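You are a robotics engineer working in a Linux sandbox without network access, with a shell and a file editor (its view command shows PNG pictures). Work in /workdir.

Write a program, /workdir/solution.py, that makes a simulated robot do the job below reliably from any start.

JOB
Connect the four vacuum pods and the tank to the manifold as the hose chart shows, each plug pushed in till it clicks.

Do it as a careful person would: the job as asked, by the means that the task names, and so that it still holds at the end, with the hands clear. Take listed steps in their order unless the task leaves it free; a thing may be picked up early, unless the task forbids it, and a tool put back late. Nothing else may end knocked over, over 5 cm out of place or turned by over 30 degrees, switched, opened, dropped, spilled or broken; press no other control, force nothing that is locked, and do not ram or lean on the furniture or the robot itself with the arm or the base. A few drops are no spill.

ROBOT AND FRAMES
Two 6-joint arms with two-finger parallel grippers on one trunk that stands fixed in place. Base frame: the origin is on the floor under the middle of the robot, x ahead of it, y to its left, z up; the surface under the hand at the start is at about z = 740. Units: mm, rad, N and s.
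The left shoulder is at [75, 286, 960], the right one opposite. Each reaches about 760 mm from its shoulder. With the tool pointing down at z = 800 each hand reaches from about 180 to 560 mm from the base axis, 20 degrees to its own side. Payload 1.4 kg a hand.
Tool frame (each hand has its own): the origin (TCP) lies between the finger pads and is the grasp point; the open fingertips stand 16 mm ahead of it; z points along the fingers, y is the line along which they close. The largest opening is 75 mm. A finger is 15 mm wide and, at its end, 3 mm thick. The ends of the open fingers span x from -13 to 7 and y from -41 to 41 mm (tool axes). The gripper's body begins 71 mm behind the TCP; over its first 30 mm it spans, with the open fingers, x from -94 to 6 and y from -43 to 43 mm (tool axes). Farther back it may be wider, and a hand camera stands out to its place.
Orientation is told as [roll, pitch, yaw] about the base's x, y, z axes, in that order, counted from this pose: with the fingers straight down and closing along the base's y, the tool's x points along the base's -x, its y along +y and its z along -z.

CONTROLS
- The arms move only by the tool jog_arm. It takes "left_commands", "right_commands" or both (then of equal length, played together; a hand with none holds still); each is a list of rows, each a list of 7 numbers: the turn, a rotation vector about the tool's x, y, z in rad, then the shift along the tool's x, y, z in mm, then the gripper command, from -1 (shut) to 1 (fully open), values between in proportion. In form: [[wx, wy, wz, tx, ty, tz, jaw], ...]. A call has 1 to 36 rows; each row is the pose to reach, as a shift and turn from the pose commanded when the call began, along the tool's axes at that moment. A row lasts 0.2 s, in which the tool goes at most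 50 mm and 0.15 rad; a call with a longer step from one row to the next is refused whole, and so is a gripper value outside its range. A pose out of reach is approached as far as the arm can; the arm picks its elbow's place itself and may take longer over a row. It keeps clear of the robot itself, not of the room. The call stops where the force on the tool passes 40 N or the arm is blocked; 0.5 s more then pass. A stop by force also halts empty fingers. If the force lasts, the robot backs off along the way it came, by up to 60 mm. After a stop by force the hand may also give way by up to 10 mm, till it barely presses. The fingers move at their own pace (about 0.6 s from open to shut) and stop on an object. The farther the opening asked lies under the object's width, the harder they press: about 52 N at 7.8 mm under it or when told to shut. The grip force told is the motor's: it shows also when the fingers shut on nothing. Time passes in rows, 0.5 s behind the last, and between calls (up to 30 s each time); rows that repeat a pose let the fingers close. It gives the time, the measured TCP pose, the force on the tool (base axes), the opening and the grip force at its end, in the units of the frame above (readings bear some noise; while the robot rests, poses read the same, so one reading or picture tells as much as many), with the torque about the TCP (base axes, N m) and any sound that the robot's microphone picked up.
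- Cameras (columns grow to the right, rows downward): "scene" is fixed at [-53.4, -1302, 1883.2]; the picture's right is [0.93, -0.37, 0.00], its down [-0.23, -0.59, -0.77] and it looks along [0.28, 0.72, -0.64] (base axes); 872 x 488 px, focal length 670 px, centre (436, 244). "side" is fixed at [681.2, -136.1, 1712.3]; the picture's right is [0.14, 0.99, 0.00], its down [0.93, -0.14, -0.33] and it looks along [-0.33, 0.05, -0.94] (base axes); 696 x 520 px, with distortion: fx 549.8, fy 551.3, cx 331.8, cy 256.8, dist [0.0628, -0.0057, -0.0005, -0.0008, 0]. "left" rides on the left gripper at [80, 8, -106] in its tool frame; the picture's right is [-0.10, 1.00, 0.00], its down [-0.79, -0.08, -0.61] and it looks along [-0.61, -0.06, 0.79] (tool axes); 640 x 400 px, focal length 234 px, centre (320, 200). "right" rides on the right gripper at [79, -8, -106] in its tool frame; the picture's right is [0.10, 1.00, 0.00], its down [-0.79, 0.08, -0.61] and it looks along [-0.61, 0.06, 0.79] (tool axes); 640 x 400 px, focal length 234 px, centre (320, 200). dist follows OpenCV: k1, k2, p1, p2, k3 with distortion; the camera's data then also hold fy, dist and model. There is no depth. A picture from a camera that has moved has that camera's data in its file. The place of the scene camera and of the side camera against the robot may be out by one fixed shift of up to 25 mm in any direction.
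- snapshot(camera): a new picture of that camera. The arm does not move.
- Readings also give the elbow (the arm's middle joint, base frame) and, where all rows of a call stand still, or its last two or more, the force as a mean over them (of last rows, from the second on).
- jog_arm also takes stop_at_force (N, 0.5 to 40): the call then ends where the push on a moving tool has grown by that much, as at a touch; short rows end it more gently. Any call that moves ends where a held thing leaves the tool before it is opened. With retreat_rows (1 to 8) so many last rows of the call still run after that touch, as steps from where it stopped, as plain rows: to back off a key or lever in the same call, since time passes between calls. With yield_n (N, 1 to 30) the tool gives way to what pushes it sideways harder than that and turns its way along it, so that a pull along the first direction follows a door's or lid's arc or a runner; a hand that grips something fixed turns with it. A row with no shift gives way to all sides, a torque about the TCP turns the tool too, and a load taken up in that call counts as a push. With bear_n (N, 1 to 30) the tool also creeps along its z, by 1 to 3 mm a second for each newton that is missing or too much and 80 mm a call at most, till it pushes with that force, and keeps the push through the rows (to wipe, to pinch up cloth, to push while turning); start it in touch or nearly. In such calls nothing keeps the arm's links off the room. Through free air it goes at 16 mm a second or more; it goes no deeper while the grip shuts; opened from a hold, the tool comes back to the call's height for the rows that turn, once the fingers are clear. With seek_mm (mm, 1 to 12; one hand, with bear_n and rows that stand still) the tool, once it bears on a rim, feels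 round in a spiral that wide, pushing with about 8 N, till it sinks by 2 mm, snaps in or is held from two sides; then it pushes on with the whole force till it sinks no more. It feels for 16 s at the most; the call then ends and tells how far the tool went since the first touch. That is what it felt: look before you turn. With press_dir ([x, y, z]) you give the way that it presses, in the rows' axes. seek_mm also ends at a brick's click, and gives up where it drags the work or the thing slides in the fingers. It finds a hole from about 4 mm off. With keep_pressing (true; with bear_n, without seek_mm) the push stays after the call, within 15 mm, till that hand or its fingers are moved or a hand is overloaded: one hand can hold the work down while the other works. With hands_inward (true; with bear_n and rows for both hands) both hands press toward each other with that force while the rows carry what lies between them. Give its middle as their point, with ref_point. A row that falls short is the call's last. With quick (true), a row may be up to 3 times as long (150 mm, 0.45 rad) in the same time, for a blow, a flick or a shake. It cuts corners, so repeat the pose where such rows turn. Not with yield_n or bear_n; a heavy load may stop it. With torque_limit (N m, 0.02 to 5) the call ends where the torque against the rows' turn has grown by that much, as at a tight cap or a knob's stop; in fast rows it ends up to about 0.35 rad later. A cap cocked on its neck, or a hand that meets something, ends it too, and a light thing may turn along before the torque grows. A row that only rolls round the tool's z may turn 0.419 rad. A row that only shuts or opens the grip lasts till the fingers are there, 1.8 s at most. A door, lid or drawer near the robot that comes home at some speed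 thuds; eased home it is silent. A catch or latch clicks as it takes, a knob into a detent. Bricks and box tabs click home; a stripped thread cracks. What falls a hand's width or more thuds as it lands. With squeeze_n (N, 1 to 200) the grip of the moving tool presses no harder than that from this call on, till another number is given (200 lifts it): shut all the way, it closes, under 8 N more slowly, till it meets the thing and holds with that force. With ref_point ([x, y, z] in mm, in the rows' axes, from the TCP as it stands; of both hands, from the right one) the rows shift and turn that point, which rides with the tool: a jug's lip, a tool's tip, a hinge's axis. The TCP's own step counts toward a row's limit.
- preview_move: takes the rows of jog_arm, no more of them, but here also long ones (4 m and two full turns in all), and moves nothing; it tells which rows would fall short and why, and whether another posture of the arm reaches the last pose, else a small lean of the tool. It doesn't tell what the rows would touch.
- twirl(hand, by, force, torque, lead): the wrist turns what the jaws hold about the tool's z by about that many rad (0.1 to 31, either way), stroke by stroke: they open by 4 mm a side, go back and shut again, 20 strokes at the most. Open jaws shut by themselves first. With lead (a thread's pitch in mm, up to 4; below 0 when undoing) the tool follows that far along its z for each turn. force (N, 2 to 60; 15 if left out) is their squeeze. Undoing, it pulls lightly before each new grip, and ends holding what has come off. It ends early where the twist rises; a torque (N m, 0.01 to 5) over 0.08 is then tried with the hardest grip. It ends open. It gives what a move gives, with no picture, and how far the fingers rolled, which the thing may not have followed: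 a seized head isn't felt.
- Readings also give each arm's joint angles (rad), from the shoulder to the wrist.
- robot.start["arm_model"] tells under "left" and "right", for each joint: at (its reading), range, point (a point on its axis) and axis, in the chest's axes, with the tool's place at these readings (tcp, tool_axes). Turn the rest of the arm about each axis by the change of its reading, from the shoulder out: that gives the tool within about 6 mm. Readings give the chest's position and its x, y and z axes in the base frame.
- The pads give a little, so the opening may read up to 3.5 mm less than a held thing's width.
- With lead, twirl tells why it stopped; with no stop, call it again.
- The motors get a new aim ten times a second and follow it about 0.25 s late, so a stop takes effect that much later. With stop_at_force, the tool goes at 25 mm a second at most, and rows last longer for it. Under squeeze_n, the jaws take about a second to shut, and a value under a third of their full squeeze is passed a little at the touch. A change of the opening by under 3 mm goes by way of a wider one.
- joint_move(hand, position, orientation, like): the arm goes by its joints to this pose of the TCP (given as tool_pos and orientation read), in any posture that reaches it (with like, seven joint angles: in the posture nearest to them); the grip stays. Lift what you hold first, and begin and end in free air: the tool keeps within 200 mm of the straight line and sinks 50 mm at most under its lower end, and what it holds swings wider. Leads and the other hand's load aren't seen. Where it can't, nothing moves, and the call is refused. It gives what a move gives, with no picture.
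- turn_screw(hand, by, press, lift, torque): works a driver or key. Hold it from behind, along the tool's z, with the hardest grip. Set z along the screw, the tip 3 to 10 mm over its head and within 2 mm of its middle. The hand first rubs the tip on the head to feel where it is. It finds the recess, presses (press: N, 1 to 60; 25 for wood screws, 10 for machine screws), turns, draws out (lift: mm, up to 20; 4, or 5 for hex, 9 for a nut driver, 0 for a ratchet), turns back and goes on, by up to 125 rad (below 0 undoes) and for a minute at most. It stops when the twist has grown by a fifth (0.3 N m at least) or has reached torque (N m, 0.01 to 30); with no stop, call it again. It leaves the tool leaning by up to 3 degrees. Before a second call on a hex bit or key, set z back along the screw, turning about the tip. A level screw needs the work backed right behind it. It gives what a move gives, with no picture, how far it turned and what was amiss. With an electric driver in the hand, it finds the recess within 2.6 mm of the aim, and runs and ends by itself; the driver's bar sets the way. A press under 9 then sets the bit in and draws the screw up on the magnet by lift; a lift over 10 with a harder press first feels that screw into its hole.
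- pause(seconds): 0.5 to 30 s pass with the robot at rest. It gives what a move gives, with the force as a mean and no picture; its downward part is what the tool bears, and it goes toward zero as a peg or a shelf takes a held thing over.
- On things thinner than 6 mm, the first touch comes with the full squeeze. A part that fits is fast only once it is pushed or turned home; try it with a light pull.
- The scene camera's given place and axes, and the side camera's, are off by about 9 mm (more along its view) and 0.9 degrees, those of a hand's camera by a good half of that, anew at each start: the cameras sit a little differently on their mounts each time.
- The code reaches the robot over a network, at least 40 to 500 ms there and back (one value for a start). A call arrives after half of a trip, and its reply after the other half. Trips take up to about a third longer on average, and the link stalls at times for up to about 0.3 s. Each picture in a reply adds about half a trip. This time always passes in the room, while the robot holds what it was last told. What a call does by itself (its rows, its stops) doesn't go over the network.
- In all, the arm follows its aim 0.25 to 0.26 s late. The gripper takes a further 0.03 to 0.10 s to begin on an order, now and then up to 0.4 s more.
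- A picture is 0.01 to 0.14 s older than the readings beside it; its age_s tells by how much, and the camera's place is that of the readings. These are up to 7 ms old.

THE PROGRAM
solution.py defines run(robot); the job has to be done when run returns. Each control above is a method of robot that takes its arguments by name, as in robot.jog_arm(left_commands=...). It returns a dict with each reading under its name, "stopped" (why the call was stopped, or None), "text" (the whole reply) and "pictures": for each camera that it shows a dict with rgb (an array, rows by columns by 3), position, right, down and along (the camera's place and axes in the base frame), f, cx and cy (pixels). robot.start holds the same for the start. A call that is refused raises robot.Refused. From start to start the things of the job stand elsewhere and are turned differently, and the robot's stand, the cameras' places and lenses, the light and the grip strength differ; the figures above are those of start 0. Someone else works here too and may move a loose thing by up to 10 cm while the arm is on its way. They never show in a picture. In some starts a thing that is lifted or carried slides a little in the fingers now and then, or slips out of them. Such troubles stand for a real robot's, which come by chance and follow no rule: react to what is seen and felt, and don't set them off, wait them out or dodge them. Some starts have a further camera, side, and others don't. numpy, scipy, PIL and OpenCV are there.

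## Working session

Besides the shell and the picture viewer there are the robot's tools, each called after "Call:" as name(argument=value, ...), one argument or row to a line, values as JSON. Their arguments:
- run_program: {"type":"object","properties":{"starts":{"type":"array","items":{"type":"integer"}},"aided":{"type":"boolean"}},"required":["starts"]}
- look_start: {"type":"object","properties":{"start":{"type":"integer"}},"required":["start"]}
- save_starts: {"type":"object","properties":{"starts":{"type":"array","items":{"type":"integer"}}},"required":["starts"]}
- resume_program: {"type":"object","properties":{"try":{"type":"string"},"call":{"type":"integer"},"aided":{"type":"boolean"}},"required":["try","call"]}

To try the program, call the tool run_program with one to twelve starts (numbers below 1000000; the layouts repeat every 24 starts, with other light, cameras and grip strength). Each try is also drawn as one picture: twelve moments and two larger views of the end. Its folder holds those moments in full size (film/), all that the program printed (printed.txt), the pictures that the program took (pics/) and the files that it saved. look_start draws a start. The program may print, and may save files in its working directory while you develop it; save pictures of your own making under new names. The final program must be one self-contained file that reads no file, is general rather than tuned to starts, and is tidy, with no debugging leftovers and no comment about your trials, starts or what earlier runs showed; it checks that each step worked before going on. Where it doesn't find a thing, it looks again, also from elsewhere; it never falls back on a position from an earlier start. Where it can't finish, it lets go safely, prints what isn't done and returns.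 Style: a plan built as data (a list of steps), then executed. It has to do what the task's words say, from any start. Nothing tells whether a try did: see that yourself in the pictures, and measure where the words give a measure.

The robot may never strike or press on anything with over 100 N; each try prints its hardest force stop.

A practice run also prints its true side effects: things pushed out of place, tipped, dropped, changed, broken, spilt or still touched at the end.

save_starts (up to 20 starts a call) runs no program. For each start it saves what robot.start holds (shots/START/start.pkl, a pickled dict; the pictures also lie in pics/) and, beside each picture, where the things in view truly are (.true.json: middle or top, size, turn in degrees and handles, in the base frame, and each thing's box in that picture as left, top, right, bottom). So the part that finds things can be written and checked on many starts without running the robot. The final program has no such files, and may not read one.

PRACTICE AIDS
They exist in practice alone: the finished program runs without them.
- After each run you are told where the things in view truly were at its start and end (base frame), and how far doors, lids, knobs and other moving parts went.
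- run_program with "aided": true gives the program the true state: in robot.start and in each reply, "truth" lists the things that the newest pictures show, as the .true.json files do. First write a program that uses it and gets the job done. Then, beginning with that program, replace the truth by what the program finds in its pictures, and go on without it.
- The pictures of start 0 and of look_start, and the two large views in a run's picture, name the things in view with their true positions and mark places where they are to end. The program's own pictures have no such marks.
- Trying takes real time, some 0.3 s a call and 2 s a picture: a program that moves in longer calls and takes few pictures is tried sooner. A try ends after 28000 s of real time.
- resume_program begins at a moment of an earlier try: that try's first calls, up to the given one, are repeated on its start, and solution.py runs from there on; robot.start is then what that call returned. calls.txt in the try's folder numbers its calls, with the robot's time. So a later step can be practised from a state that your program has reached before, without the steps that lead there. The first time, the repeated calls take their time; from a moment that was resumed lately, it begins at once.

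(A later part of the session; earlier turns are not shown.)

```bash
cd /workdir && cat src/i_bench.py src/j_job.py
```

```text
# ---------------------------------------------------------------- what lies on the bench

Step = namedtuple("Step", "colour port other_port")
# What to do next for a step: take the thing in one of the grasps, and plug it in or lay it at `spot`.
Move = namedtuple("Move", "cost step thing grasps spot")

BEND_RADIUS = 180.0  # of a hose that runs from one port to another


def outward(step):
    """Whether the step's port is the left (1) or the right (-1) one of its hose."""
    return np.sign(PORTS[step.port] - PORTS[step.other_port])


def seated_plug(row, colour, port):
    return Plug(colour, row.port(port) - (PLUG[0] + 1.5) * row.inward, euler(0, 0, row.yaw), 1)


def loose_plugs(row, view, colour, near=None):
    """The plugs of a colour that the view shows lying on the bench."""
    seats = np.reshape([seated_plug(row, colour, port).place for port in row.filled], (-1, 3))

    def wanted(place):
        in_port = (np.linalg.norm(np.cross(seats - view.place, unit(place - view.place)), axis=1) < 14).any()
        return place[0] > 150 and row.depth(place) < 60 and not in_port and (near is None or np.linalg.norm(place - near) < 60)

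    return spot_plugs(view, colour, wanted)


class Bench:
    """The loose plugs that some views show, and the moves that they allow."""

    def __init__(self, row, grasps, arms):
        self.row, self.grasps, self.arms = row, grasps, arms
        self.views, self.plugs = [], {colour: [] for colour in COLOURS}

    def add(self, view, colours):
        self.views.append(view)
        for colour in colours:
            found = sorted(self.plugs[colour] + loose_plugs(self.row, view, colour), key=lambda plug: -plug.fit)
            self.plugs[colour] = [plug for k, plug in enumerate(found)
                                  if all(np.linalg.norm(plug.place - other.place) > 50 for other in found[:k])]

    def ends(self, step):
        """The plug that belongs in the step's port and the hose's other plug; None for one not seen."""
        plugs = self.plugs[step.colour][:2]
        if step.other_port in self.row.filled:
            return (plugs + [None])[0], seated_plug(self.row, step.colour, step.other_port)
        if len(plugs) == 1:
            return (plugs[0], None) if outward(step) * np.sin(plugs[0].yaw) > 0 else (None, plugs[0])
        return sorted(plugs, key=lambda plug: -outward(step) * plug.place[1]) or (None, None)

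    def slack_cost(self, step, place):
        """A plug brought near to a loose other end pushes the hose about, perhaps off the bench."""
        other = self.ends(step)[1]
        if step.other_port in self.row.filled:
            return 0.0
        return max(0, 440 - np.linalg.norm(other.place - place)) / 30 if other else 3.0

    def plugging(self, step):
        """The move that takes the step's plug straight to its port, if there is one."""
        plug = self.ends(step)[0]
        grasp = plug and find_grasp(self.row, self.grasps[step.port], plug)
        if not grasp:
            return None
        cost = grasp.cost + 40 * clutter(self.views, plug) + self.slack_cost(step, self.row.port(step.port))
        return Move(cost, step, plug, [other for other in self.grasps[step.port] if other.arm is grasp.arm], None)

    def holds(self, step):
        """The plug and pieces of its hose, each with its distance from the plug along the hose."""
        plug, other = self.ends(step)
        if plug:
            path = follow_hose(self.views, plug, 200)
            ways, yaws = 28 + 8.0 * np.arange(len(path)), path[:, 3] + np.pi
        elif other:
            path = follow_hose(self.views, other, HOSE_LENGTH)
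            path = path[:np.cumsum(path[:, 4] - 0.3).argmax() + 1]
            ways, yaws = HOSE_LENGTH + 12 - 8.0 * np.arange(len(path)), path[:, 3]
        else:
            return []
        pieces = [(ways[k], Piece(step.colour, path[k, :3], euler(0, 0, yaws[k]), 1)) for k in range(2, len(path) - 2, 2)
                  if path[k - 2:k + 3, 4].mean() > 0.45 and ways[k] < 380]
        return ([(0, plug)] if plug else []) + pieces

    def spots(self, step):
        """Clear places from which the step's plug can be taken to its port, the best first."""
        side, (_, other) = outward(step), self.ends(step)
        anchored, port = step.other_port in self.row.filled, self.row.port(step.port)
        spots = []
        for back, aside, yaw in product((85, 115, 150, 190), range(-120, 151, 30), (0.5, 0.9)):
            place = np.r_[(port + euler(0, 0, self.row.yaw) @ [-back, side * aside, 0])[:2], LYING]
            if anchored and np.linalg.norm(place - other.place) > 400:
                continue
            sprung = [Plug(step.colour, place, euler(0, 0, side * (yaw + spring)), 1) for spring in (0, 0.55)]
            cost = 25 * clutter(self.views, sprung[1]) + abs(aside) / 100 + abs(back - 130) / 100 + self.slack_cost(step, place) / 2
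            spots.append((cost, sprung))
        plain = [grasp for grasp in self.grasps[step.port] if grasp.cost < 1.5]
        usable = (sprung[0] for _, sprung in sorted(spots, key=lambda spot: spot[0])
                  if all(find_grasp(self.row, plain, plug, margin=15) for plug in sprung))
        return list(islice(usable, 4))

    def moving(self, step):
        """The move that lays the step's plug at a better place, if there is one."""
        holds = sorted(((way / 60 + 40 * clutter(self.views, thing), way, thing) for way, thing in self.holds(step)),
                       key=lambda hold: hold[0])
        spots = self.spots(step) if holds else []
        for (cost, way, thing), spot in product(holds, spots):
            bend = outward(step) * way / BEND_RADIUS
            chord = 2 * BEND_RADIUS * np.sin(abs(bend) / 2) * heading(spot.yaw + bend / 2)
            laid = spot._replace(place=spot.place - chord + 3 * UP, axes=euler(0, 0, spot.yaw + bend))
            for grasp in moving_grasps(self.arms, thing.place):
                if grasp.suits(self.row, thing, 6) and grasp._replace(roll=0).suits(self.row, laid, 6):
                    grasps = [grasp._replace(roll=roll) for roll in (0, 0.3, -0.3)]
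                    return Move(4 + cost + self.slack_cost(step, spot.place), step, thing, grasps, laid)
        return None
# ---------------------------------------------------------------- the job

# Places to look from, as x, y outward, z and tilt in degrees; both hands go there mirrored.
SURVEY = [(310, 380, 920, 0), (320, 380, 900, 35), (320, 170, 900, 35), (300, 270, 930, 20), (340, 200, 880, 30)]
VANTAGES = [(300, 200, 1000, 0), (370, 370, 960, 0), (270, 360, 980, -10), (390, 150, 950, 0)]
PARKED = (270, 400, 1020, 0)
CARRYING = TABLE + 100
NUDGES = [(0, 0), (0, 0), (0, 2), (0, -2), (2.2, 0), (-2.2, 0)]  # sideways and up
MOST_MOVES = 32


class Unfinished(Exception):
    """The job can't be taken any further."""


def mirrored(arm, x, y, z, tilt):
    return pose_at([x, y * SIDES[arm.side], z], tilt=np.radians(tilt))


def holds_plug(arm):
    return 11.5 < arm.gap < 16.5


class Job:
    def __init__(self, robot):
        self.body = Body(robot)
        self.map, self.arms = self.body.map, self.body.arms
        self.start = robot.start
        self.grasps = {}
        self.tries = Counter()  # moves made for each step
        self.awkward = set()  # steps whose plug could not be taken where it lies

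    def spread(self, *where):
        """Takes both hands, wide open, to mirrored places."""
        for arm in self.arms:
            arm.opening = WIDE_OPEN
        self.body.travel({arm: [mirrored(arm, *where)] for arm in self.arms})

    # ------------------------------------------------------------ making the plan

    def survey(self):
        """Finds each camera's place against its fingers and the row of ports."""
        views = {arm: [View(self.start["pictures"][arm.side], arm)] for arm in self.arms}
        unsure, waiting, sightings = set(self.arms), [], Counter()
        for count, where in enumerate(SURVEY, 1):
            self.spread(*where)
            for arm in self.arms:
                views[arm].append(self.body.snapshot(arm))
                waiting.insert(0, views[arm][-1])
            if count < 3:
                continue
            unsure = {arm for arm in unsure if not self.map.see_fingertips(views[arm])}
            while waiting and not unsure:
                view = waiting.pop(0)
                sightings[view.arm] += len(self.map.see(view, self.map.open_ports))
                keep_view(view, self.body)  #D
            log("survey", self.map.state[36:], list(sightings.values()))  #D
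            if all(sightings[arm] >= 8 for arm in self.arms):
                return
        raise Unfinished("the ports were not found")

    def read_chart(self):
        """The colour of hose for each port."""
        readings = Counter()
        x, y, _ = self.map.port("C")
        for back, aside, z, tilt in ((110, 150, 1010, 57), (60, 130, 990, 62), (130, 220, 1030, 55), (40, 170, 1000, 60)):
            places = {arm: [max(x - back, 350), SIDES[arm.side] * max(aside + SIDES[arm.side] * y, 110), z] for arm in self.arms}
            self.body.travel({arm: [pose_at(place, tilt=np.radians(tilt))] for arm, place in places.items()})
            for arm in self.arms:
                readings += read_chart(self.body.look(arm))
            log("chart", [(''.join(c[0] if c != 'black' else 'k' for c in r), n) for r, n in readings.most_common(3)])  #D
            for reading, count in readings.most_common(1):
                if count >= 5 and count >= 0.7 * sum(readings.values()):
                    return dict(zip(PORTS, reading))
        raise Unfinished("the hose chart could not be read")

    def make_plan(self):
        self.survey()
        self.grasps = {port: plugging_grasps(self.arms, self.map, port) for port in PORTS}
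        colours = self.read_chart()
        return [Step(colours[port], port, other) for port in PORTS for other in PORTS
                if other != port and colours[other] == colours[port]]

    # ------------------------------------------------------------ choosing what comes next

    def choose(self, steps):
        """Looks over the bench for the move that promises best; a hose begun is finished first."""
        def handicap(step):
            return 2 * self.tries[step] - 8 * (step.other_port in self.map.filled)

        bench, moves = Bench(self.map, self.grasps, self.arms), []
        for count, where in enumerate(VANTAGES, 1):
            self.spread(*where)
            for arm in self.arms:
                bench.add(self.body.look(arm), {step.colour for step in steps})
            log("seen", "; ".join(f"{c} " + " ".join("(%.0f %.0f %.0f %.2f)" % (*p.place[:2], np.degrees(p.yaw), p.fit) for p in ps) for c, ps in bench.plugs.items() if ps))  #D
            foremost = [step for step in steps if handicap(step) == min(map(handicap, steps))]
            if count < 3 and not any(all(bench.ends(step)) for step in foremost):
                continue
            moves = [move for move in map(bench.plugging, set(steps) - self.awkward) if move]
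            for step in sorted(steps, key=handicap):
                if all(move.cost + handicap(move.step) > 4 + handicap(step) for move in moves):
                    moves += filter(None, [bench.moving(step)])
            log("moves", [(m.step.port, round(m.cost + handicap(m.step), 1), "lay" if m.spot else "") for m in moves])  #D
            if moves:
                return min(moves, key=lambda move: move.cost + handicap(move.step))
            self.awkward.clear()
        raise Unfinished("no plug that is left could be found and reached")

    # ------------------------------------------------------------ taking and carrying

    def hover(self, arm, pose):
        """Brings the hand down to a pose from above, while the other one gets out of the way."""
        route = [shifted(pose, 40 * UP), pose]
        routes = {other: route if other is arm else [mirrored(other, *PARKED)] for other in self.arms}
        return self.body.travel(routes) or self.body.go(arm, pose, holds=2)

    def pick(self, thing, grasps):
        """Shuts the hand on a plug or a piece of hose; gives the grasp and the thing as last seen."""
        body, arm = self.body, grasps[0].arm
        arm.opening = 50
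        if not self.hover(arm, shifted(find_grasp(self.map, grasps, thing).pose(thing), HOVER)):
            return None, None
        high, expected, is_plug = body.look(arm), thing.place, not isinstance(thing, Piece)
        if is_plug:
            thing = min(loose_plugs(self.map, high, thing.colour, expected), default=None,
                        key=lambda plug: np.linalg.norm(plug.place - expected))
        else:
            thing = find_hose(high, thing)
        grasp = thing and find_grasp(self.map, grasps, thing, margin=0)
        log("high", show(thing), grasp and grasp[1:])  #D
        if not grasp:
            return None, None
        arm.opening = grasp.opening
        if not body.go(arm, shifted(grasp.pose(thing), 60 * UP), shifted(grasp.pose(thing), 28 * UP), holds=2):
            return None, None
        low = body.look(arm)
        thing = fit_plug([high, low], thing, [10, 10, 5, 0.3, 0.2, 0.2]) if is_plug else find_hose(low, thing)
        log("low", show(thing), thing and clutter([low], thing), thing and true(thing))  #D
        if not thing or thing.fit < 0.4:
            return None, None
        pose = grasp.pose(thing)
        if not (body.go(arm, shifted(pose, 9 * UP)) and body.go(arm, pose)):
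            return None, None
        log("down", body.miss(arm, pose))  #D
        body.grip(arm, 0)
        log("gap", arm.gap)  #D
        return (grasp, thing) if (holds_plug(arm) if is_plug else 2 < arm.gap < 9) else (None, None)

    def carry(self, arm, *goal):
        """Lifts what the hand holds, and takes it to the goal clear of the robot and the fixtures."""
        lifted = self.body.pose(arm)
        lifted[2] = max(CARRYING, lifted[2] + 20)
        clear = shifted(lifted, -max(self.map.depth(lifted[:3]) + 80, 0) * self.map.inward)
        clear[0] = max(clear[0], 320)
        return self.body.go(arm, lifted, clear, *goal, pace=30, holds=2)

    def let_go(self, arm):
        """Opens the hand and lifts it away."""
        if arm.opening < 28:
            self.body.grip(arm, 28)
        pose = self.body.pose(arm)
        back = 20 * self.map.inward * (self.map.depth(pose[:3]) > -80)
        self.body.go(arm, shifted(pose, 30 * UP), shifted(pose, max(CARRYING + 40 - pose[2], 40) * UP - back), holds=0)

    def put_down(self, arm):
        pose = self.body.pose(arm)
        clear = shifted(pose, -max(self.map.depth(pose[:3]) + 85, 0) * self.map.inward)
        self.body.go(arm, clear, shifted(clear, (TABLE + 26 - clear[2]) * UP))

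    def lay(self, grasp, spot):
        pose = grasp._replace(roll=0).pose(spot)
        if not self.carry(grasp.arm, shifted(pose, 60 * UP), pose):
            self.put_down(grasp.arm)

    # ------------------------------------------------------------ plugging in

    def in_hand(self, arm, plug):
        """The plug's pose in the tool's frame, now that the fingers have turned and centred it."""
        pose = self.body.pose(arm)
        axes = tool_axes(*pose[3:])
        along = unit((plug.axes[:, 0] @ axes) * [1, 0, 1])
        return plug._replace(place=((plug.place - pose[:3]) @ axes) * [1, 0, 1], axes=np.c_[along, [0, 1, 0], np.cross(along, [0, 1, 0])])

    def facing(self, held, port, gap, aside=0.0, above=0.0):
        """The pose that brings the pin's tip so far before the port."""
        tilt = np.arctan2(held.axes[2, 0], -held.axes[0, 0])
        tilt = np.clip(tilt, lean_for(port) - (0 if port == "TANK" else 0.14), lean_for(port) + 0.12)
        tip = self.map.port(port) + euler(0, 0, self.map.yaw) @ [-gap, aside, above]
        return pose_at(tip - tool_axes(self.map.yaw, tilt) @ (held.place + PIN_TIP * held.axes[:, 0]), self.map.yaw, tilt)

    def push(self, arm, touching):
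        """Presses the plug home from where its pin has entered; True at the click."""
        body, inward = self.body, self.map.inward
        base, jacobian = arm.aim, arm.chain.solve(arm.q)[2]
        per_newton = GIVE * (inward @ jacobian[:3]) / 1000
        body.heard = ""
        for force in (4, 10, 16, 20, 23, 26, 29, 32):
            moved = body.play({arm: [base + force * per_newton]})
            log("push", force, body.miss(arm, touching), body.heard, true(body.pose(arm)))  #D
            if "snap" in body.heard or not moved:
                break
        clicked = "snap" in body.heard
        if clicked:
            base = base + np.linalg.solve(jacobian, np.r_[4 * inward, 0, 0, 0])
        if moved:
            body.play({arm: [base + rest * force * per_newton for rest in (0.7, 0.4, 0.15, 0)]})
        return clicked

    def insert(self, arm, held, port):
        """Carries the held plug to the port, lines it up and pushes it in; True once it has clicked."""
        body = self.body
        beside = 36 * np.sign(body.pose(arm)[1] - self.map.port(port)[1])
        if not self.carry(arm, self.facing(held, port, 56, beside, 35)) or not holds_plug(arm):
            return False
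        view = body.look(arm, self.map.open_ports)
        log("aside", view.ports, self.map.port(port), show(held), "->", show(fit_held(view, held)))  #D
        through_slit = 0.5 * (view.place - view.tool_place) @ view.tool_axes[:, 1]
        for aside, above in NUDGES:
            if not (body.settle(arm, self.facing(held, port, 42, through_slit, -2), 2, holds=2) and holds_plug(arm)):
                return False
            view = body.look(arm, self.map.open_ports)
            held = fit_held(view, held)
            log("slit", port in view.ports, len(view.ports), self.map.port(port), show(held), true(body.pose(arm)))  #D
            if held.fit < 0.05:
                return False
            for gap, within in ((18, 5), (5, 1), (-4, 5)):
                pose = self.facing(held, port, gap, aside, above)
                body.settle(arm, pose, within)
                log("near", gap, body.miss(arm, pose), true(pose))  #D
            if self.push(arm, self.facing(held, port, 0, aside, above)):
                return True
            body.go(arm, shifted(pose, -25 * self.map.inward))
        return False

    # ------------------------------------------------------------ working through the plan

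    def make(self, move):
        step, arm = move.step, move.grasps[0].arm
        log("MOVE", step.colour, step.port, arm.side, type(move.thing).__name__, show(move.thing), "TO " + show(move.spot) if move.spot else "")  #D
        self.tries[step] += 1
        self.awkward.discard(step)
        grasp, thing = self.pick(move.thing, move.grasps)
        if grasp and move.spot:
            self.lay(grasp, move.spot)
        elif grasp and self.insert(arm, self.in_hand(arm, thing), step.port):
            self.map.filled.add(step.port)
        elif grasp:
            self.put_down(arm)
        elif not move.spot and self.tries[step] > 1:
            self.awkward.add(step)
        self.let_go(arm)
        log("RESULT", step.port, bool(grasp), step.port in self.map.filled)  #D

    def execute(self, plan):
        for _ in range(MOST_MOVES):
            pending = [step for step in plan if step.port not in self.map.filled]
            if not pending:
                return
            if self.body.robot.t > 330: break  #D
            self.make(self.choose(pending))
        raise Unfinished("too many attempts failed")


def run(robot):
    robot = begin(robot)  #D
    job = Job(robot)
    try:
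        job.execute(job.make_plan())
    except Unfinished as reason:
        print(f"Not done: {reason}; still open: {', '.join(job.map.open_ports)}")
    job.spread(*PARKED)
    [job.body.look(arm) for arm in job.arms]  #D
    log("END", job.map.open_ports, sum(job.tries.values()))  #D
```

```bash
cd /workdir && cat src/c_view.py src/d_map.py
```

```text
# ---------------------------------------------------------------- pictures

HUES = {"red": 2, "yellow": 50, "green": 133, "blue": 219}
COLOURS = [*HUES, "black"]
FINGERTIP = np.array([6.5, 1.55, 15.5])  # rear corner of a fingertip, y counted from its pad
FINGER = np.array([(x, y, z) for xs, ys, z in (((-5, 6.5), (1.2, 3.5), 15.5), ((-33, 6.5), (1.2, 12), -20),
                                               ((-66, 6.5), (1.2, 24), -45), ((-90, 6.5), (1.2, 30), -68))
                   for x in xs for y in ys], float)
PALM = np.array([(x, y, z) for x in (-94, 8) for y in (-62, 62) for z in (-68, -125)], float)


def sample(image, pixels):
    """Image values at sub-pixel places; NaN outside the picture."""
    grid = pixels.reshape(-1, pixels.shape[-2], 2).astype(np.float32)
    values = cv2.remap(np.ascontiguousarray(image), grid, None, cv2.INTER_LINEAR, borderMode=cv2.BORDER_CONSTANT, borderValue=[np.nan] * 4)
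    return values.reshape(pixels.shape[:-1] + image.shape[2:])


def bench_white(rgb):
    """The colour of the bare bench in a picture that looks down on it."""
    pixels = rgb[:160:3, ::3].reshape(-1, 3).astype(np.float32)
    return np.median(pixels[pixels.min(1) >= np.median(pixels.min(1))], axis=0)


class View:
    """A hand camera's picture, scaled so that the bench is white, and where it was taken."""

    def __init__(self, picture, arm):
        self.arm, self.q, self.gap = arm, arm.q, arm.gap
        self.rgb = picture["rgb"].astype(np.float32) / arm.white
        self.hue, self.saturation, self.value = cv2.split(cv2.cvtColor(self.rgb, cv2.COLOR_RGB2HSV))
        self.chroma = self.saturation * self.value
        self.focus = picture["f"]
        self.centre = np.array([picture["cx"], picture["cy"]]) - 0.5
        self.place = self.axes = self.tool_place = self.tool_axes = self.blind = None
        self.inks, self.shares, self.ports = {}, {}, []

    def project(self, points):
        local = (points - self.place) @ self.axes
        return local[..., :2] / np.maximum(local[..., 2:], 1) * self.focus + self.centre

    def rays(self, pixels):
        flat = (pixels - self.centre) / self.focus
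        return np.concatenate([flat, np.ones_like(flat[..., :1])], -1) @ self.axes.T

    def on_plane(self, pixels, point, normal):
        """Where the pixels' rays meet a plane; NaN where they don't."""
        rays = self.rays(pixels)
        reach = ((point - self.place) @ normal) / (rays @ normal + 1e-12)
        return self.place + rays * np.where(reach > 0, reach, np.nan)[..., None]

    def at(self, image, points):
        """Image values where the points show; NaN behind the gripper."""
        pixels = self.project(points)
        values = sample(image, pixels)
        values[~(sample(self.blind, pixels) < 0.5)] = np.nan
        return values

    def fingertips(self):
        return self.tool_place + ((FINGERTIP + [0, self.gap / 2, 0]) * [[1, -1, 1], [1, 1, 1]]) @ self.tool_axes.T

    def mask_gripper(self):
        """Marks the pixels that the hand itself covers."""
        self.blind = np.zeros(self.value.shape, np.float32)
        fingers = [(FINGER + [0, self.gap / 2, 0]) * [1, side, 1] for side in (-1, 1)]
        for part in [f[k:k + 8] for f in fingers for k in (0, 4, 8)] + [PALM]:
            pixels = self.project(self.tool_place + part @ self.tool_axes.T)
            cv2.fillConvexPoly(self.blind, cv2.convexHull(pixels.round().astype(np.int32)), 1)
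        self.blind = cv2.dilate(self.blind, np.ones((3, 3)))
        self.blind[[0, -1]] = self.blind[:, [0, -1]] = 1

    def ink(self, colour):
        """How strongly each pixel has this hose colour: 0 on the bench, about 0.4 on a plug."""
        if colour not in self.inks:
            if colour == "black":
                wide = cv2.copyMakeBorder(cv2.blur(self.value, (5, 5)), *[30] * 4, cv2.BORDER_REPLICATE)
                ground = cv2.morphologyEx(wide, cv2.MORPH_CLOSE, np.ones((55, 55)))[30:-30, 30:-30]
                shade = self.value / np.clip(ground, 0.1, 1.1)
                self.inks[colour] = 0.6 * np.clip(1 - shade, 0, 1) * (self.chroma < 0.1) * (ground > 0.5)
            else:
                self.inks[colour] = self.chroma * (np.abs((self.hue - HUES[colour] + 180) % 360 - 180) < 18)
        return self.inks[colour]

    def share(self, colour):
        """How much of each pixel a thing of this hose colour fills, from 0 to 1."""
        if colour not in self.shares:
            ink = self.ink(colour)
            if colour == "black":
                self.shares[colour] = np.clip(4 * ink - 0.36, 0, 1)
            else:
                full = cv2.dilate(ink * (self.saturation > (0.42 if colour == "green" else 0.52)), np.ones((5, 5)))
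                self.shares[colour] = np.clip(ink / np.maximum(full, 0.01), 0, 1) * (full > 0.12)
        return self.shares[colour]


def find_fingertips(views):
    """Pixels of the open fingers' tips, from pictures in which only the background differs."""
    view, value = views[-1], np.max([np.minimum(view.value, 0.9) for view in views], axis=0)
    solid = cv2.morphologyEx((value < 0.5).astype(np.uint8), cv2.MORPH_OPEN, np.ones((9, 9)))
    found = []
    for u, v in view.project(view.fingertips()).astype(int):
        rows, columns = np.nonzero(solid[v - 25:v + 50, u - 35:u + 35])
        if not len(rows):
            return None
        u, v = int(columns[rows == rows.min()].mean()) + u - 35, rows.min() + v - 25
        patch = value[v - 22:v + 1, u - 14:u + 15]
        ground, finger = 0.85 * np.percentile(patch, 70), 1.2 * np.percentile(patch, 2)
        cover = np.clip((ground - patch) / max(ground - finger, 0.1), 0, 1)
        width = cover.sum(1)
        above = np.nonzero(width < 2)[0]
        if not len(above) or above[-1] > 19:
            return None
        k = above[-1]
        across = cover[k + 1:k + 3].sum(0)
        found.append([u - 14 + across @ np.arange(29) / across.sum(), v - 22 + k + (2 - width[k]) / (width[k + 1] - width[k])])
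    return np.array(found)


def find_holes(view, face, normal, scales):
    """Pixels of the dark holes in brass nuts on the plane of the fixtures' faces."""
    red = cv2.GaussianBlur(view.rgb[..., 0], (0, 0), 1.2)
    rows, columns = np.nonzero((red == cv2.erode(red, np.ones((5, 5)))) & (red < 0.65) & (view.blind == 0))
    points = view.on_plane(np.c_[columns, rows].astype(float), face, normal)
    points = points[(np.abs(points[:, 2] - face[2]) < 90) & (np.linalg.norm(points - view.place, axis=1) < 620)]
    if not len(points):
        return np.zeros((0, 2))
    across = np.cross(UP, normal)
    angles = np.arange(12) * np.pi / 6
    circle = np.outer(np.cos(angles), across) + np.outer(np.sin(angles), UP)
    disc = np.vstack([radius * circle for radius in np.arange(0.5, 5.6, 0.5)])
    area = np.linalg.norm(disc, axis=1)

    def around(image, middles, radius):
        """Values on a ring; those across it stand in for any that a finger hides."""
        values = view.at(image, middles[:, None] + radius * circle)
        return np.nan_to_num(np.where(np.isnan(values), np.roll(values, 6, axis=1), values))

    holes = []
    for scale in scales:
        near = points[around(red, points, 7 * scale).min(1) > sample(red, view.project(points)[None])[0]]
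        for _ in range(5):
            if len(near):
                level = view.at(red, near[:, None] + scale * disc)
                weight = np.clip(np.percentile(level, 55, axis=1)[:, None] - level, 0, None) * area + 1e-9
                near = (near + scale * (weight @ disc) / weight.sum(1)[:, None])[np.isfinite(weight).all(1)]
        if not len(near):
            continue
        ring, core = around(view.rgb, near, 7 * scale), around(view.rgb[..., 0], near, 1.2 * scale).mean(1)
        brass = (ring[..., 0] - ring[..., 2]) / np.maximum(ring[..., 0], 0.2)
        golden = np.abs(np.median(ring[..., 1] / np.maximum(ring[..., 0], 0.01), axis=1) - 0.82) < 0.13
        score = np.minimum(np.percentile(brass, 15, axis=1), 1 - core / np.maximum(np.percentile(ring[..., 0], 15, axis=1), 0.1))
        holes += [(s, p) for s, p in zip(score[golden], view.project(near[golden])) if s > 0.2]
    kept = []
    for _, pixel in sorted(holes, key=lambda hole: -hole[0]):
        if all(np.linalg.norm(pixel - other) > 6 for other in kept):
            kept.append(pixel)
    return np.array(kept).reshape(-1, 2)


# ---------------------------------------------------------------- the fixtures and the arms' errors

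# The ports from the robot's left to its right, as they stand and as the chart draws them,
# with their places along the row.
PORTS = {"POD 1": 320, "POD 2": 215, "A": 90, "B": 45, "C": 0, "D": -45, "IN": -90,
         "POD 3": -195, "POD 4": -295, "TANK": -395}
MANIFOLD = ("A", "B", "C", "D", "IN")
PORT_HEIGHT = TABLE + 31


class Map:
    """Kalman filter over each arm's errors and the place of the row of ports.

    An arm has 18 states: fixed joint offsets, joint offsets that wander with the posture,
    and the shift and turn of the camera on its mount. The row has three: x, y and yaw.
    """

    BASE = {"right": 0, "left": 18}
    WANDER = 0.004

    def __init__(self):
        arm = [0.03] * 6 + [self.WANDER] * 6 + [3.5, 3.5, 7] + [0.01] * 3
        self.state = np.r_[np.zeros(36), 500, 0, 0]
        self.cov = np.diag(np.square(arm + arm + [80, 200, 0.03]))
        self.last_posture = {}
        self.row_found = False
        self.filled = set()

    @property
    def open_ports(self):
        return [name for name in PORTS if name not in self.filled]

    @property
    def yaw(self):
        return self.state[38]

    @property
    def inward(self):
        return heading(self.yaw)

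    def depth(self, point):
        """How far a point lies beyond the line of the ports."""
        return (point - self.port("C")) @ self.inward

    def port(self, name):
        return self.ports([name])[0]

    def ports(self, names, state=None):
        x, y, yaw = (self.state if state is None else state)[36:]
        return [x, y, PORT_HEIGHT] + np.outer([PORTS[name] for name in names], heading(yaw + np.pi / 2))

    def offsets(self, side):
        base = self.BASE[side]
        return self.state[base:base + 6] + self.state[base + 6:base + 12]

    def moved(self, side, q):
        """Lets the wandering offsets fade by how far the arm went since its last picture."""
        way = np.linalg.norm(q - self.last_posture.get(side, q))
        self.last_posture[side] = q
        keep, part = 0.93 * np.exp(-way / 1.5), np.arange(6) + self.BASE[side] + 6
        self.state[part] *= keep
        self.cov[part] *= keep
        self.cov[:, part] *= keep
        self.cov[part, part] += (1 - keep ** 2) * self.WANDER ** 2

    def place(self, view, state):
        """Sets the view's pose; returns how the camera's shift and turn depend on the state."""
        arm, base = view.arm, self.BASE[view.arm.side]
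        errors = state[base:base + 18]
        view.tool_place, view.tool_axes, jacobian = arm.chain.solve(view.q + errors[:6] + errors[6:12])
        lever = view.tool_axes @ (arm.camera_place + arm.camera_axes @ errors[12:15])
        view.place, view.axes = view.tool_place + lever, view.tool_axes @ turn(errors[15:]) @ arm.camera_axes
        jacobian[:3] += np.cross(jacobian[3:].T, lever).T
        slope = np.zeros((6, len(state)))
        slope[:, base:base + 12] = np.hstack([jacobian, jacobian])
        slope[:3, base + 12:base + 15] = view.tool_axes @ arm.camera_axes
        slope[3:, base + 15:base + 18] = view.tool_axes
        return slope

    @staticmethod
    def pixel_slopes(view, camera_slope, points):
        """How the points' pixels depend on the state through the camera, and on the points."""
        local = (points - view.place) @ view.axes
        by_point = np.array([view.focus / max(z, 1) * np.array([[1, 0, -x / z], [0, 1, -y / z]]) @ view.axes.T
                             for x, y, z in local])
        by_state = [a @ (np.cross(p - view.place, camera_slope[3:].T).T - camera_slope[:3]) for a, p in zip(by_point, points)]
        return np.array(by_state), by_point

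    def predict_ports(self, view, state, names):
        camera_slope = self.place(view, state)
        points = self.ports(names, state)
        slopes, by_point = self.pixel_slopes(view, camera_slope, points)
        slopes[:, :, 36:38] = by_point[:, :, :2]
        slopes[:, :, 38] = np.einsum("kij,kj->ki", by_point, np.cross(UP, points - [*state[36:38], 0]))
        return view.project(points), slopes

    def predict_tips(self, view, state):
        camera_slope = self.place(view, state)
        base = self.BASE[view.arm.side]
        camera_slope[:, base:base + 12] = 0
        return view.project(view.fingertips()), self.pixel_slopes(view, camera_slope, view.fingertips())[0]

    def update(self, predict, pixels, noise, state):
        """Takes in measured pixels, iterating from a first guess of the state."""
        for _ in range(5):
            expected, slopes = predict(state)
            slopes = slopes.reshape(-1, len(state))
            spread = slopes @ self.cov @ slopes.T + np.diag(np.repeat(noise, 2) ** 2)
            gain = np.linalg.solve(spread, slopes @ self.cov).T
            state = self.state + gain @ ((pixels - expected).ravel() + slopes @ (state - self.state))
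        cov = self.cov - gain @ spread @ gain.T
        self.state, self.cov = state, (cov + cov.T) / 2

    def see_fingertips(self, views):
        """Finds how the camera sits against the fingers."""
        self.place(views[-1], self.state)
        tips = find_fingertips(views)
        if tips is not None:
            self.update(lambda state: self.predict_tips(views[-1], state), tips, [0.35, 0.35], self.state)
        return tips is not None

    def match(self, view, state, names, holes, first):
        """Grows one pairing of a port and a hole into the likeliest set of pairings."""
        expected, slopes = self.predict_ports(view, state, names)
        expected = expected + slopes @ (self.state - state)
        slopes = slopes.reshape(-1, len(state))
        cov = slopes @ self.cov @ slopes.T + np.eye(len(slopes)) * (0.8 if self.row_found else 2.0) ** 2
        pairs, total, count = [], 0.0, len(names)
        while True:
            blocks = cov.reshape(count, 2, count, 2)[range(count), :, range(count)] + 1e-6 * np.eye(2)
            miss = holes - expected[:, None]
            misfit = np.einsum("khi,kij,khj->kh", miss, np.linalg.inv(blocks), miss)
            gain = 8 - 0.5 * np.log(np.abs(np.linalg.det(blocks)))[:, None] - 0.5 * misfit
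            gain[misfit > 16] = -np.inf
            for port, hole in pairs:
                gain[port], gain[:, hole] = -np.inf, -np.inf
            port, hole = np.unravel_index(gain.argmax(), gain.shape) if pairs else first
            if gain[port, hole] == -np.inf:
                return total, pairs
            pairs.append((port, hole))
            total += gain[port, hole]
            link = cov[:, 2 * port:2 * port + 2] @ np.linalg.inv(blocks[port])
            expected = expected + (link @ miss[port, hole]).reshape(-1, 2)
            cov = cov - link @ cov[2 * port:2 * port + 2]

    def see(self, view, names):
        """Places a new view, with the help of those named open ports that show; returns their names."""
        self.moved(view.arm.side, view.q)
        self.place(view, self.state)
        view.mask_gripper()
        seen = self.see_ports(view, names) if names else []
        self.place(view, self.state)
        return seen

    def see_ports(self, view, names):
        face, inward = self.port("C"), self.inward
        holes = find_holes(view, face, inward, (1.0,) if self.row_found else (0.8, 1.0, 1.25))
        if not len(holes):
            return []
        points = view.on_plane(holes, face, UP)
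        expected = view.project(self.ports(names))
        guesses = []
        for port, hole in np.ndindex(len(names), len(holes)):
            state = self.state.copy()
            if self.row_found and np.linalg.norm(expected[port] - holes[hole]) > 70:
                continue
            if not self.row_found:
                if not 300 < points[hole, 0] < 750:
                    continue
                state[36:38] += (points[hole] - self.port(names[port]))[:2]
            guesses.append((*self.match(view, state, names, holes, (port, hole)), state))
        guesses.sort(key=lambda guess: -guess[0])
        if not guesses or len(guesses[0][1]) < (1 if self.row_found else 6):
            return []
        score, pairs, state = guesses[0]
        rivals = [other for other, other_pairs, _ in guesses if other_pairs and not set(other_pairs) & set(pairs)]
        if score < max(rivals, default=-1.0) + 3:
            return []
        seen = [names[port] for port, _ in pairs]
        ranges = np.linalg.norm(self.ports(seen, state) - view.place, axis=1)
        self.update(lambda guess: self.predict_ports(view, guess, seen), holes[[hole for _, hole in pairs]],
                    0.25 + 0.3 * view.focus / ranges, state)
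        self.row_found = True
        return seen
```

```bash
cd /workdir && cat src/e_plug.py src/f_chart.py; cat rec.py off.py z.py sm.py calls.py
```

```text
# ---------------------------------------------------------------- plugs

PLUG = np.array([13.2, 7.05, 7.05])  # half sizes of a plug's body; its x points along the pin
PIN_TIP = 22.8
FERRULE = 5.4  # radius of the metal cone behind the body
ROUNDING = 2.0
LYING = TABLE + 7.4
HOSE_LEVEL = TABLE + 5
HOSE_LENGTH = 480.0
CORNERS = np.array([(x, y, z) for x in (-1, 1) for y in (-1, 1) for z in (-1, 1)]) * (PLUG - ROUNDING)


class Plug(namedtuple("Plug", "colour place axes fit")):
    """A plug's pose, and the part of its outline that the pictures bear out."""

    @property
    def yaw(self):
        return np.arctan2(self.axes[1, 0], self.axes[0, 0])


class Piece(Plug):
    """A short piece of a hose; its x points along the hose toward the end in question."""


def outline(eye, place, axes):
    """Points along a plug's outline as seen from the eye, and the outward normals there."""
    corners, sight = place + CORNERS @ axes.T, unit(place - eye)
    across = unit(np.cross(sight, [0.3, 0.5, 0.8]))
    local = (corners - eye) @ np.array([across, np.cross(sight, across), sight]).T
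    hull = corners[cv2.convexHull((1000 * local[:, :2] / local[:, 2:]).astype(np.float32), returnPoints=False).ravel()]
    points, normals = [], []
    for a, b in zip(hull, np.roll(hull, -1, axis=0)):
        normal = np.cross(unit(a - eye), b - a)
        count = int(np.linalg.norm(normal) / 1.2) + 1
        normal = unit(normal + 1e-9) * np.sign(normal @ (a - place))
        points.append(a + np.outer((np.arange(count) + 0.5) / count, b - a) + ROUNDING * normal)
        normals.append(np.tile(normal, (count, 1)))
    return np.vstack(points), np.vstack(normals)


def edge_offsets(view, colour, points, normals, span):
    """How far outward the colour's edge lies from each outline point, and whether it shows."""
    steps = np.linspace(-span, span, 25)
    share = view.at(view.share(colour), points[:, None] + normals[:, None] * steps[:, None])
    crossing = (share[:, :-1] >= 0.5) & (share[:, 1:] < 0.5)
    rows = np.arange(len(points))
    nearest = np.argmin(np.where(crossing, np.abs(steps[:-1] + steps[1:]), np.inf), axis=1)
    found = crossing[rows, nearest]
    inner, outer = share[rows, nearest], share[rows, nearest + 1]
    offsets = steps[nearest] + (steps[1] - steps[0]) * (inner - 0.5) / np.where(found, inner - outer, 1)
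    return np.where(found, offsets, 0), found, np.isfinite(share[:, 12])


def fit_plug(views, guess, spread, spans=(7, 6, 4, 3, 2.5, 2, 2, 2)):
    """Fits a plug's outline to the views, as placed for the last of them.

    `spread` tells how far the guess may be out: shift and turn in the guess's own axes.
    Further unknowns are the blur's widening of the outline and a shift of each earlier view.
    """
    weights = np.r_[spread, 0.3, [1.0] * 3 * (len(views) - 1)] ** -2.0
    unknown = np.zeros(len(weights))
    for span in spans:
        place, axes = guess.place + guess.axes @ unknown[:3], guess.axes @ turn(unknown[3:6])
        normal, gradient, agreed, shown = np.diag(weights), -weights * unknown, 0, 0
        for k, view in enumerate(reversed(views)):
            shift = slice(4 + 3 * k, 7 + 3 * k)
            centre = place + (unknown[shift] if k else 0)
            pixel = np.linalg.norm(centre - view.place) / view.focus
            points, normals = outline(view.place, centre, axes)
            offsets, found, visible = edge_offsets(view, guess.colour, points + normals * pixel * unknown[6], normals, span)
            slopes = np.zeros((len(points), len(unknown)))
            slopes[:, :3], slopes[:, 3:6] = normals @ guess.axes, np.cross(points - centre, normals) @ guess.axes
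            slopes[:, 6] = pixel
            if k:
                slopes[:, shift] = normals
            trust = found / (1 + (offsets / (span / 5)) ** 2) / (span / 3 * max(pixel, 0.7)) ** 2
            normal += slopes.T @ (slopes * trust[:, None])
            gradient += slopes.T @ (trust * offsets)
            agreed += np.sum(found & (np.abs(offsets) < max(0.8, 0.8 * pixel)))
            shown += max(visible.sum(), 20)
        unknown += np.linalg.solve(normal, gradient)
    return Plug(guess.colour, guess.place + guess.axes @ unknown[:3], guess.axes @ turn(unknown[3:6]), agreed / shown)


def fit_held(view, held):
    """The pose, in the tool's frame, of the plug between the fingers, which shows from behind.

    The ferrule's rim gives the place of its rear end, the upper front edge that of its nose.
    """
    place, axes = view.tool_place + view.tool_axes @ held.place, view.tool_axes @ held.axes
    over = unit(np.cross(unit((place - view.place) @ axes) * [1, 0, 1], [0, 1, 0]))
    arc = np.linspace(0, np.pi, 14)
    rim = np.c_[0 * arc, np.cos(arc), np.sin(arc)]
    nose = np.outer(np.linspace(-4, 4, 7), [0, 1, 0]) + (PLUG - ROUNDING) * [1, 0, 1] + ROUNDING * over
    points, normals = np.vstack([FERRULE * rim - [PLUG[0], 0, 0], nose]), np.vstack([-rim, np.tile(over, (7, 1))])
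    pale = view.rgb.min(2)
    spread = np.array([1.2, 0.6, 1.2, 0.04])  # shift along the plug's axes, and pitch
    grid = np.stack(np.meshgrid(*[np.linspace(-1, 1, n) for n in (5, 3, 13, 13)]), -1).reshape(-1, 4) * spread
    best = np.zeros(4)
    for reach, width in ((6, 1.1), (2, 0.8), (1, 0.6), (0.4, 0.6), (0.2, 0.6)):
        trials = best + reach * grid * ([1, 0.3, 1, 1] if reach > 2 else 1)
        turns = Rotation.from_rotvec(np.outer(trials[:, 3], [0, 1, 0])).as_matrix()
        dark, bright = (sample(pale, view.project(
            place + (trials[:, None, :3] + (points + side * width * normals) @ turns.transpose(0, 2, 1)) @ axes.T))
            for side in (-1, 1))
        steps = np.nan_to_num((bright - dark) / (bright + dark + 0.3))
        edges = np.c_[steps[:, :len(rim)].mean(1), steps[:, len(rim):].mean(1)]
        score = (edges / np.maximum(edges.max(0), 0.05)).sum(1) - 0.03 * np.log1p((trials / spread) ** 2).sum(1)
        best = trials[score.argmax()]
    return Plug(held.colour, held.place + held.axes @ best[:3], held.axes @ turn([0, best[3], 0]), edges[score.argmax()].min())


def hose_shows(views, colour, points, yaws):
    """How well a hose through each point, running at its yaw, fits the views: 1 at best."""
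    sides = np.stack([-np.sin(yaws), np.cos(yaws), 0 * yaws], -1)[..., None, :] * np.array([-8.5, -2, 0, 2, 8.5])[:, None]
    ridges = [view.at(view.ink(colour), points[..., None, :] + sides) @ [-0.5, 0.3, 0.4, 0.3, -0.5] for view in views]
    ridge = np.maximum(np.nan_to_num(np.fmax.reduce(ridges), nan=0.03), 0)
    return ridge / (ridge + 0.08)


def follow_hose(views, plug, length, step=8.0):
    """The likeliest course of a plug's hose as rows of x, y, z, yaw and how well it shows."""
    bends = np.array([-0.22, -0.08, 0, 0.08, 0.22])
    start = plug.place - (PLUG[0] + 7) * plug.axes[:, 0]
    paths, scores = np.r_[start[:2], HOSE_LEVEL, plug.yaw + np.pi, 0][None, None], np.zeros(1)
    for _ in range(int(length / step)):
        yaws, scores = (paths[:, -1, 3:4] + bends).ravel(), (scores[:, None] - 3 * bends ** 2).ravel()
        paths = np.repeat(paths, len(bends), axis=0)
        ends = paths[:, -1, :3] + step * np.c_[np.cos(yaws), np.sin(yaws), 0 * yaws]
        shows = hose_shows(views, plug.colour, ends, yaws)
        order = np.argsort(-scores - shows)
        best = order[np.sort(np.unique(np.c_[ends[order] // 3, yaws[order] // 0.2], axis=0, return_index=True)[1])[:150]]
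        paths, scores = np.concatenate([paths, np.c_[ends, yaws, shows][:, None]], axis=1)[best], (scores + shows)[best]
    return paths[0, 1:]


def find_hose(view, piece):
    """The piece of hose that lies nearest to where one was expected, or None."""
    aside, yaws = (grid.ravel() for grid in np.meshgrid(np.arange(-40.0, 41), piece.yaw + np.linspace(-0.5, 0.5, 11)))
    middles = np.r_[piece.place[:2], HOSE_LEVEL] + np.outer(aside, piece.axes[:, 1])
    points = middles[:, None] + np.c_[np.cos(yaws), np.sin(yaws), 0 * yaws][:, None] * np.linspace(-16, 16, 7)[:, None]
    shows = hose_shows([view], piece.colour, points, np.repeat(yaws[:, None], 7, axis=1)).mean(1)
    best = np.argmax(shows - 0.005 * np.abs(aside))
    return Piece(piece.colour, middles[best], euler(0, 0, yaws[best]), shows[best]) if shows[best] > 0.4 else None


def edge_steps(view, colour, place, axes):
    """By how much the colour falls off across the outline of a plug lying so, point by point."""
    points, normals = outline(view.place, place, axes)
    return np.nan_to_num(view.at(view.ink(colour), points - 2.5 * normals) - view.at(view.ink(colour), points + 2.5 * normals))


def spot_plugs(view, colour, wanted):
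    """The plugs of a colour that lie on the bench, at places for which `wanted` holds."""
    solid = (view.share(colour) > 0.5) & (view.blind == 0)
    crossing = np.max([view.ink(other) for other in HUES if other != colour], axis=0) > 0.1
    solid = solid | crossing & cv2.morphologyEx(solid.astype(np.uint8), cv2.MORPH_CLOSE, np.ones((9, 9)))
    depth = cv2.distanceTransform(solid, cv2.DIST_L2, 5)
    rows, columns = np.nonzero((depth == cv2.dilate(depth, np.ones((7, 7)))) & (depth > 2.4))
    places = view.on_plane(np.c_[columns, rows].astype(float), LYING * UP, UP)
    radii = depth[rows, columns] * ((places - view.place) @ view.axes[:, 2]) / view.focus
    tried, plugs = [], []
    for k in np.argsort(-depth[rows, columns]):
        place = places[k]
        if not 5.3 < radii[k] < 17 or np.linalg.norm(place - view.place) > 520 or not wanted(place):
            continue
        if any(np.linalg.norm(place - other) < 16 for other in tried):
            continue
        tried.append(place)
        axes = max((euler(0, 0, yaw) for yaw in np.arange(12) * np.pi / 12), key=lambda axes: edge_steps(view, colour, place, axes).mean())
        plug = fit_plug([view], Plug(colour, place, axes, 0), [30, 30, 2, 0.25, 0.1, 1])
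        if plug.fit < 0.5 or np.percentile(edge_steps(view, colour, plug.place, plug.axes), 45) < 0.14:
            continue
        ends = [plug, plug._replace(axes=plug.axes @ euler(0, 0, np.pi))]
        hoses = [follow_hose([view], end, 40)[:, 4].mean() for end in ends]
        if max(hoses) > 0.25 and abs(hoses[0] - hoses[1]) > 0.12:
            plugs.append(ends[np.argmax(hoses)])
    return plugs


def clutter(views, plug):
    """The part of the fingers' room on and beside a plug that other hoses take up."""
    room = np.array([[(x, y, 12 if abs(y) < 8 else 4) for y in range(-18, 19, 2)] for x in range(-14, 9, 2)])
    points = np.r_[plug.place[:2], TABLE] + room @ euler(0, 0, plug.yaw).T
    others = [np.fmin.reduce([view.at(view.share(colour), points) for view in views]) for colour in COLOURS if colour != plug.colour]
    return np.mean(np.nan_to_num(np.max(others, axis=0)) > 0.6)
# ---------------------------------------------------------------- the hose chart


def read_chart(view):
    """Counts the readings of the chart: the colours of the ten lines, in the order of PORTS.

    A cut just under the drawn fixtures crosses every line once, so all cuts are tried.
    """
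    readings = Counter()
    height, width = view.value.shape
    for slope in np.arange(-24, 25, 1.5):
        rgb = cv2.warpAffine(view.rgb, cv2.getRotationMatrix2D((width / 2, height / 4), slope, 1), (width, height * 2 // 3))
        rgb = cv2.blur(rgb, (1, 2))
        paper = cv2.morphologyEx(rgb, cv2.MORPH_CLOSE, np.ones((1, 9)))
        tint = rgb / np.maximum(paper, 0.05)
        ink = 1 - tint.min(2)
        lines = (ink == cv2.dilate(ink, np.ones((1, 5)))) & (ink > 0.13) & (paper.min(2) > 0.5)
        for row in np.nonzero(lines.sum(1) >= len(PORTS))[0]:
            columns = np.nonzero(lines[row])[0][::-1]
            tints = sum(tint[row, np.clip(columns + k, 0, width - 1)] for k in (-1, 0, 1)) / 3
            hue, saturation, value = cv2.cvtColor(tints[None], cv2.COLOR_RGB2HSV)[0].T
            nearest = np.abs((hue[:, None] - [*HUES.values()] + 180) % 360 - 180).argmin(1)
            colours = np.where(saturation * value < 0.5 * (1 - value), COLOURS.index("black"), nearest)
            for first in range(len(columns) - len(PORTS) + 1):
                found, gaps = colours[first:first + len(PORTS)], -np.diff(columns[first:first + len(PORTS)])
                inner, outer = found[2:7], np.r_[found[:2], found[7:]]
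                if len(set(inner)) == len(set(outer)) == len(COLOURS) and gaps[2:6].max() < np.r_[gaps[:2], gaps[6:]].min():
                    readings[tuple(COLOURS[k] for k in found)] += 1
    return readings
"""dev only: records every call with its reply"""
import pickle,sys,time,cv2,numpy as np
def pack(r,pics=True):
    r=dict(r);r.pop('text',None)
    r['pictures']={k:{**p,'rgb':cv2.imencode('.png',p['rgb'])[1] if pics else None} for k,p in r.get('pictures',{}).items() if k in('left','right')}
    return r
def unpack(r):
    r=dict(r);r['pictures']={k:{**p,'rgb':cv2.imdecode(p['rgb'],1)} for k,p in r['pictures'].items()};return r
class Rec:
    def __init__(s,robot):
        s.r=robot;s.start=robot.start;s.Refused=robot.Refused;s.f=open('rec.pkl','wb');s.n=0;s.last=robot.start;s.t=0;s.truth=None
        pickle.dump(('start',{},pack(robot.start)),s.f);sys.stdout=open('log.txt','w',1)
    def __getattr__(s,name):
        def f(**kw):
            r=getattr(s.r,name)(**kw);s.n+=1;s.last=r;s.t=r.get('t',s.t);s.truth=r.get('truth',s.truth);pickle.dump((name,kw,pack(r,False)),s.f);s.f.flush()
            if r.get('heard'): print('%d %.0f'%(s.n,s.t),'HEARD',r['heard'])
            return r
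        return f
def load(d,name='rec.pkl'):
    out=[];f=open(d+'/'+name,'rb')
    while True:
        try: out.append(pickle.load(f))
        except Exception: return out
"""offline helpers"""
import glob,sys,time,json,types
from rec import load,unpack
from mont import mont
from dbg import show
log=lambda *a:None
keep_view=log;true=lambda p:''
exec(''.join(open(f).read()+'\n' for f in sorted(glob.glob('/workdir/src/*.py'))))
np.set_printoptions(suppress=True,linewidth=200,precision=2)
def bgr(v,g=200): return np.clip(v.rgb[...,::-1]*g,0,255).astype(np.uint8).copy()
def mkview(d):
    a=types.SimpleNamespace(side=d['side'],q=d['q'],gap=d['gap'],white=d['white'],camera_place=d['camera_place'],camera_axes=d['camera_axes'])
    v=View(dict(rgb=cv2.imdecode(d['rgb'],1),f=d['f'],cx=d['c'][0],cy=d['c'][1]),a)
    for k in('place','axes','tool_place','tool_axes','ports','n','truth','state','cov'): setattr(v,k,d[k])
    v.mask_gripper();v.map=Map();v.map.state=d['state'].copy();v.map.cov=d['cov'].copy();v.map.row_found=True;v.map.filled=d.get('filled',set());return v
def rundir(r): return glob.glob(f'/workdir/runs/*{r}')[0] if not r.startswith('/') else r
def views(r): return {d['n']:d for d in load(rundir(r),'views.pkl')}
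def zoom(v,centre,size,k,pts=(),mask=False,g=200):
    c=np.round(centre).astype(int);x0,y0=c[0]-size[0]//2,c[1]-size[1]//2
    M=np.array([[k,0,-k*x0+(k-1)/2],[0,k,-k*y0+(k-1)/2]],float);im=cv2.warpAffine(bgr(v,g),M,(int(size[0]*k),int(size[1]*k)),flags=cv2.INTER_CUBIC)
    if mask:
        m=cv2.warpAffine(v.blind,M,im.shape[1::-1],flags=cv2.INTER_NEAREST).astype(np.uint8);im[cv2.morphologyEx(m,cv2.MORPH_GRADIENT,np.ones((2,2)))>0]=(255,255,0)
    for P,col in pts:
        for p in np.reshape(P,(-1,2)):
            if np.isfinite(p).all(): cv2.circle(im,tuple((M@np.r_[p,1]).round().astype(int)),1,col,-1)
    return im
"""z.py size k run:n ... zoomed views about the tool"""
from off import *
import re
size=eval(sys.argv[1]);k=float(sys.argv[2]);ims=[];lab=[];C={}
for a in sys.argv[3:]:
    r,ns=a.split(':');r=r.replace('/','_start');V=C.setdefault(r,views(r))
    for n in ns.split(','):
        v=mkview(V[int(n)]);c=v.project(v.tool_place+v.tool_axes@[0,0,10]);pts=[]
        if v.gap<20:
            pts=[(v.project(v.map.ports(PORTS)),(255,0,255))]
        else: c=c+[0,-size[1]//4]
        ims.append(zoom(v,c,size,k,pts));lab.append(f'{r[-2:]}:{n} {v.arm.side[0]}')
mont(ims,max(1,int(1560//(size[0]*k))),'v/a.png',labels=lab)
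"""sm.py run... : one line per move"""
import sys,re,glob
for r in sys.argv[1:]:
  for d in sorted(glob.glob(f'/workdir/runs/{r}*'),key=lambda d:int(d.split('start')[1])):
    print('==',d.split('/')[-1]);o=''
    for l in open(d+'/log.txt'):
        w=l.split()
        if len(w)<3: print(l.strip());continue
        k=w[2]
        if k=='MOVE': o=f"{w[0]}@{w[1]} "+l.split('MOVE ')[1].split('[')[0].replace('right','R').replace('left','L').replace('Plug ','').rsplit(' ',2)[0]+(' LAY' if ' TO ' in l else '')
        elif k=='high' and 'None' in l: o+=' high:None'
        elif k=='low':
            m=re.search(r'pitch (\S+) fit (\S+)',l);o+=' low(p%s f%s)'%(m[1],m[2]) if m else ' low:None'
        elif k=='gap': o+=' g'+w[3][:4]
        elif k=='slit': o+=' |%s%s'%(w[0],'' if w[3]=='True' else '!')
        elif k=='near' and w[3]=='-4': o+=' '+(l.split('REL ')[1].strip() if 'REL' in l else '')
        elif k=='push': f=w[3];o+=' SNAP'+f if 'snap' in l else ''
        elif k=='STOPPED': o+=' STOP'+('b' if 'blocked' in l else 'F' if 'force' in l else 'r')
        elif k=='MISS': o+=' MISS'
        elif k=='HEARD' and w[3]!='snap': o+=' '+w[3].upper()
        elif k=='RESULT': print(o,'=>',w[-1]);o=''
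        elif k in('END','done:'): print(o,l.strip())
import sys; sys.path.insert(0,'/workdir')
from off import *
L=load(rundir(sys.argv[1]));sd=sys.argv[2];std={'t','stopped','pictures','truth','chest position','chest axes'}
for i in range(int(sys.argv[3]),int(sys.argv[4])+1):
    n,k,r=L[i]
    if n!='jog_arm': continue
    rows=k.get(sd+'_commands')
    print(i,r['t'],len(rows) if rows else 0,np.array(rows[-1]).round(2) if rows else '',r[sd+'_tool_pos'],r[sd+'_joint angles'],r[sd+'_contact_force'],r['stopped'],{a:b for a,b in r.items() if a not in std and not a.startswith(('left','right'))})
    if len(sys.argv)>5 and rows: print(np.array(rows))
```

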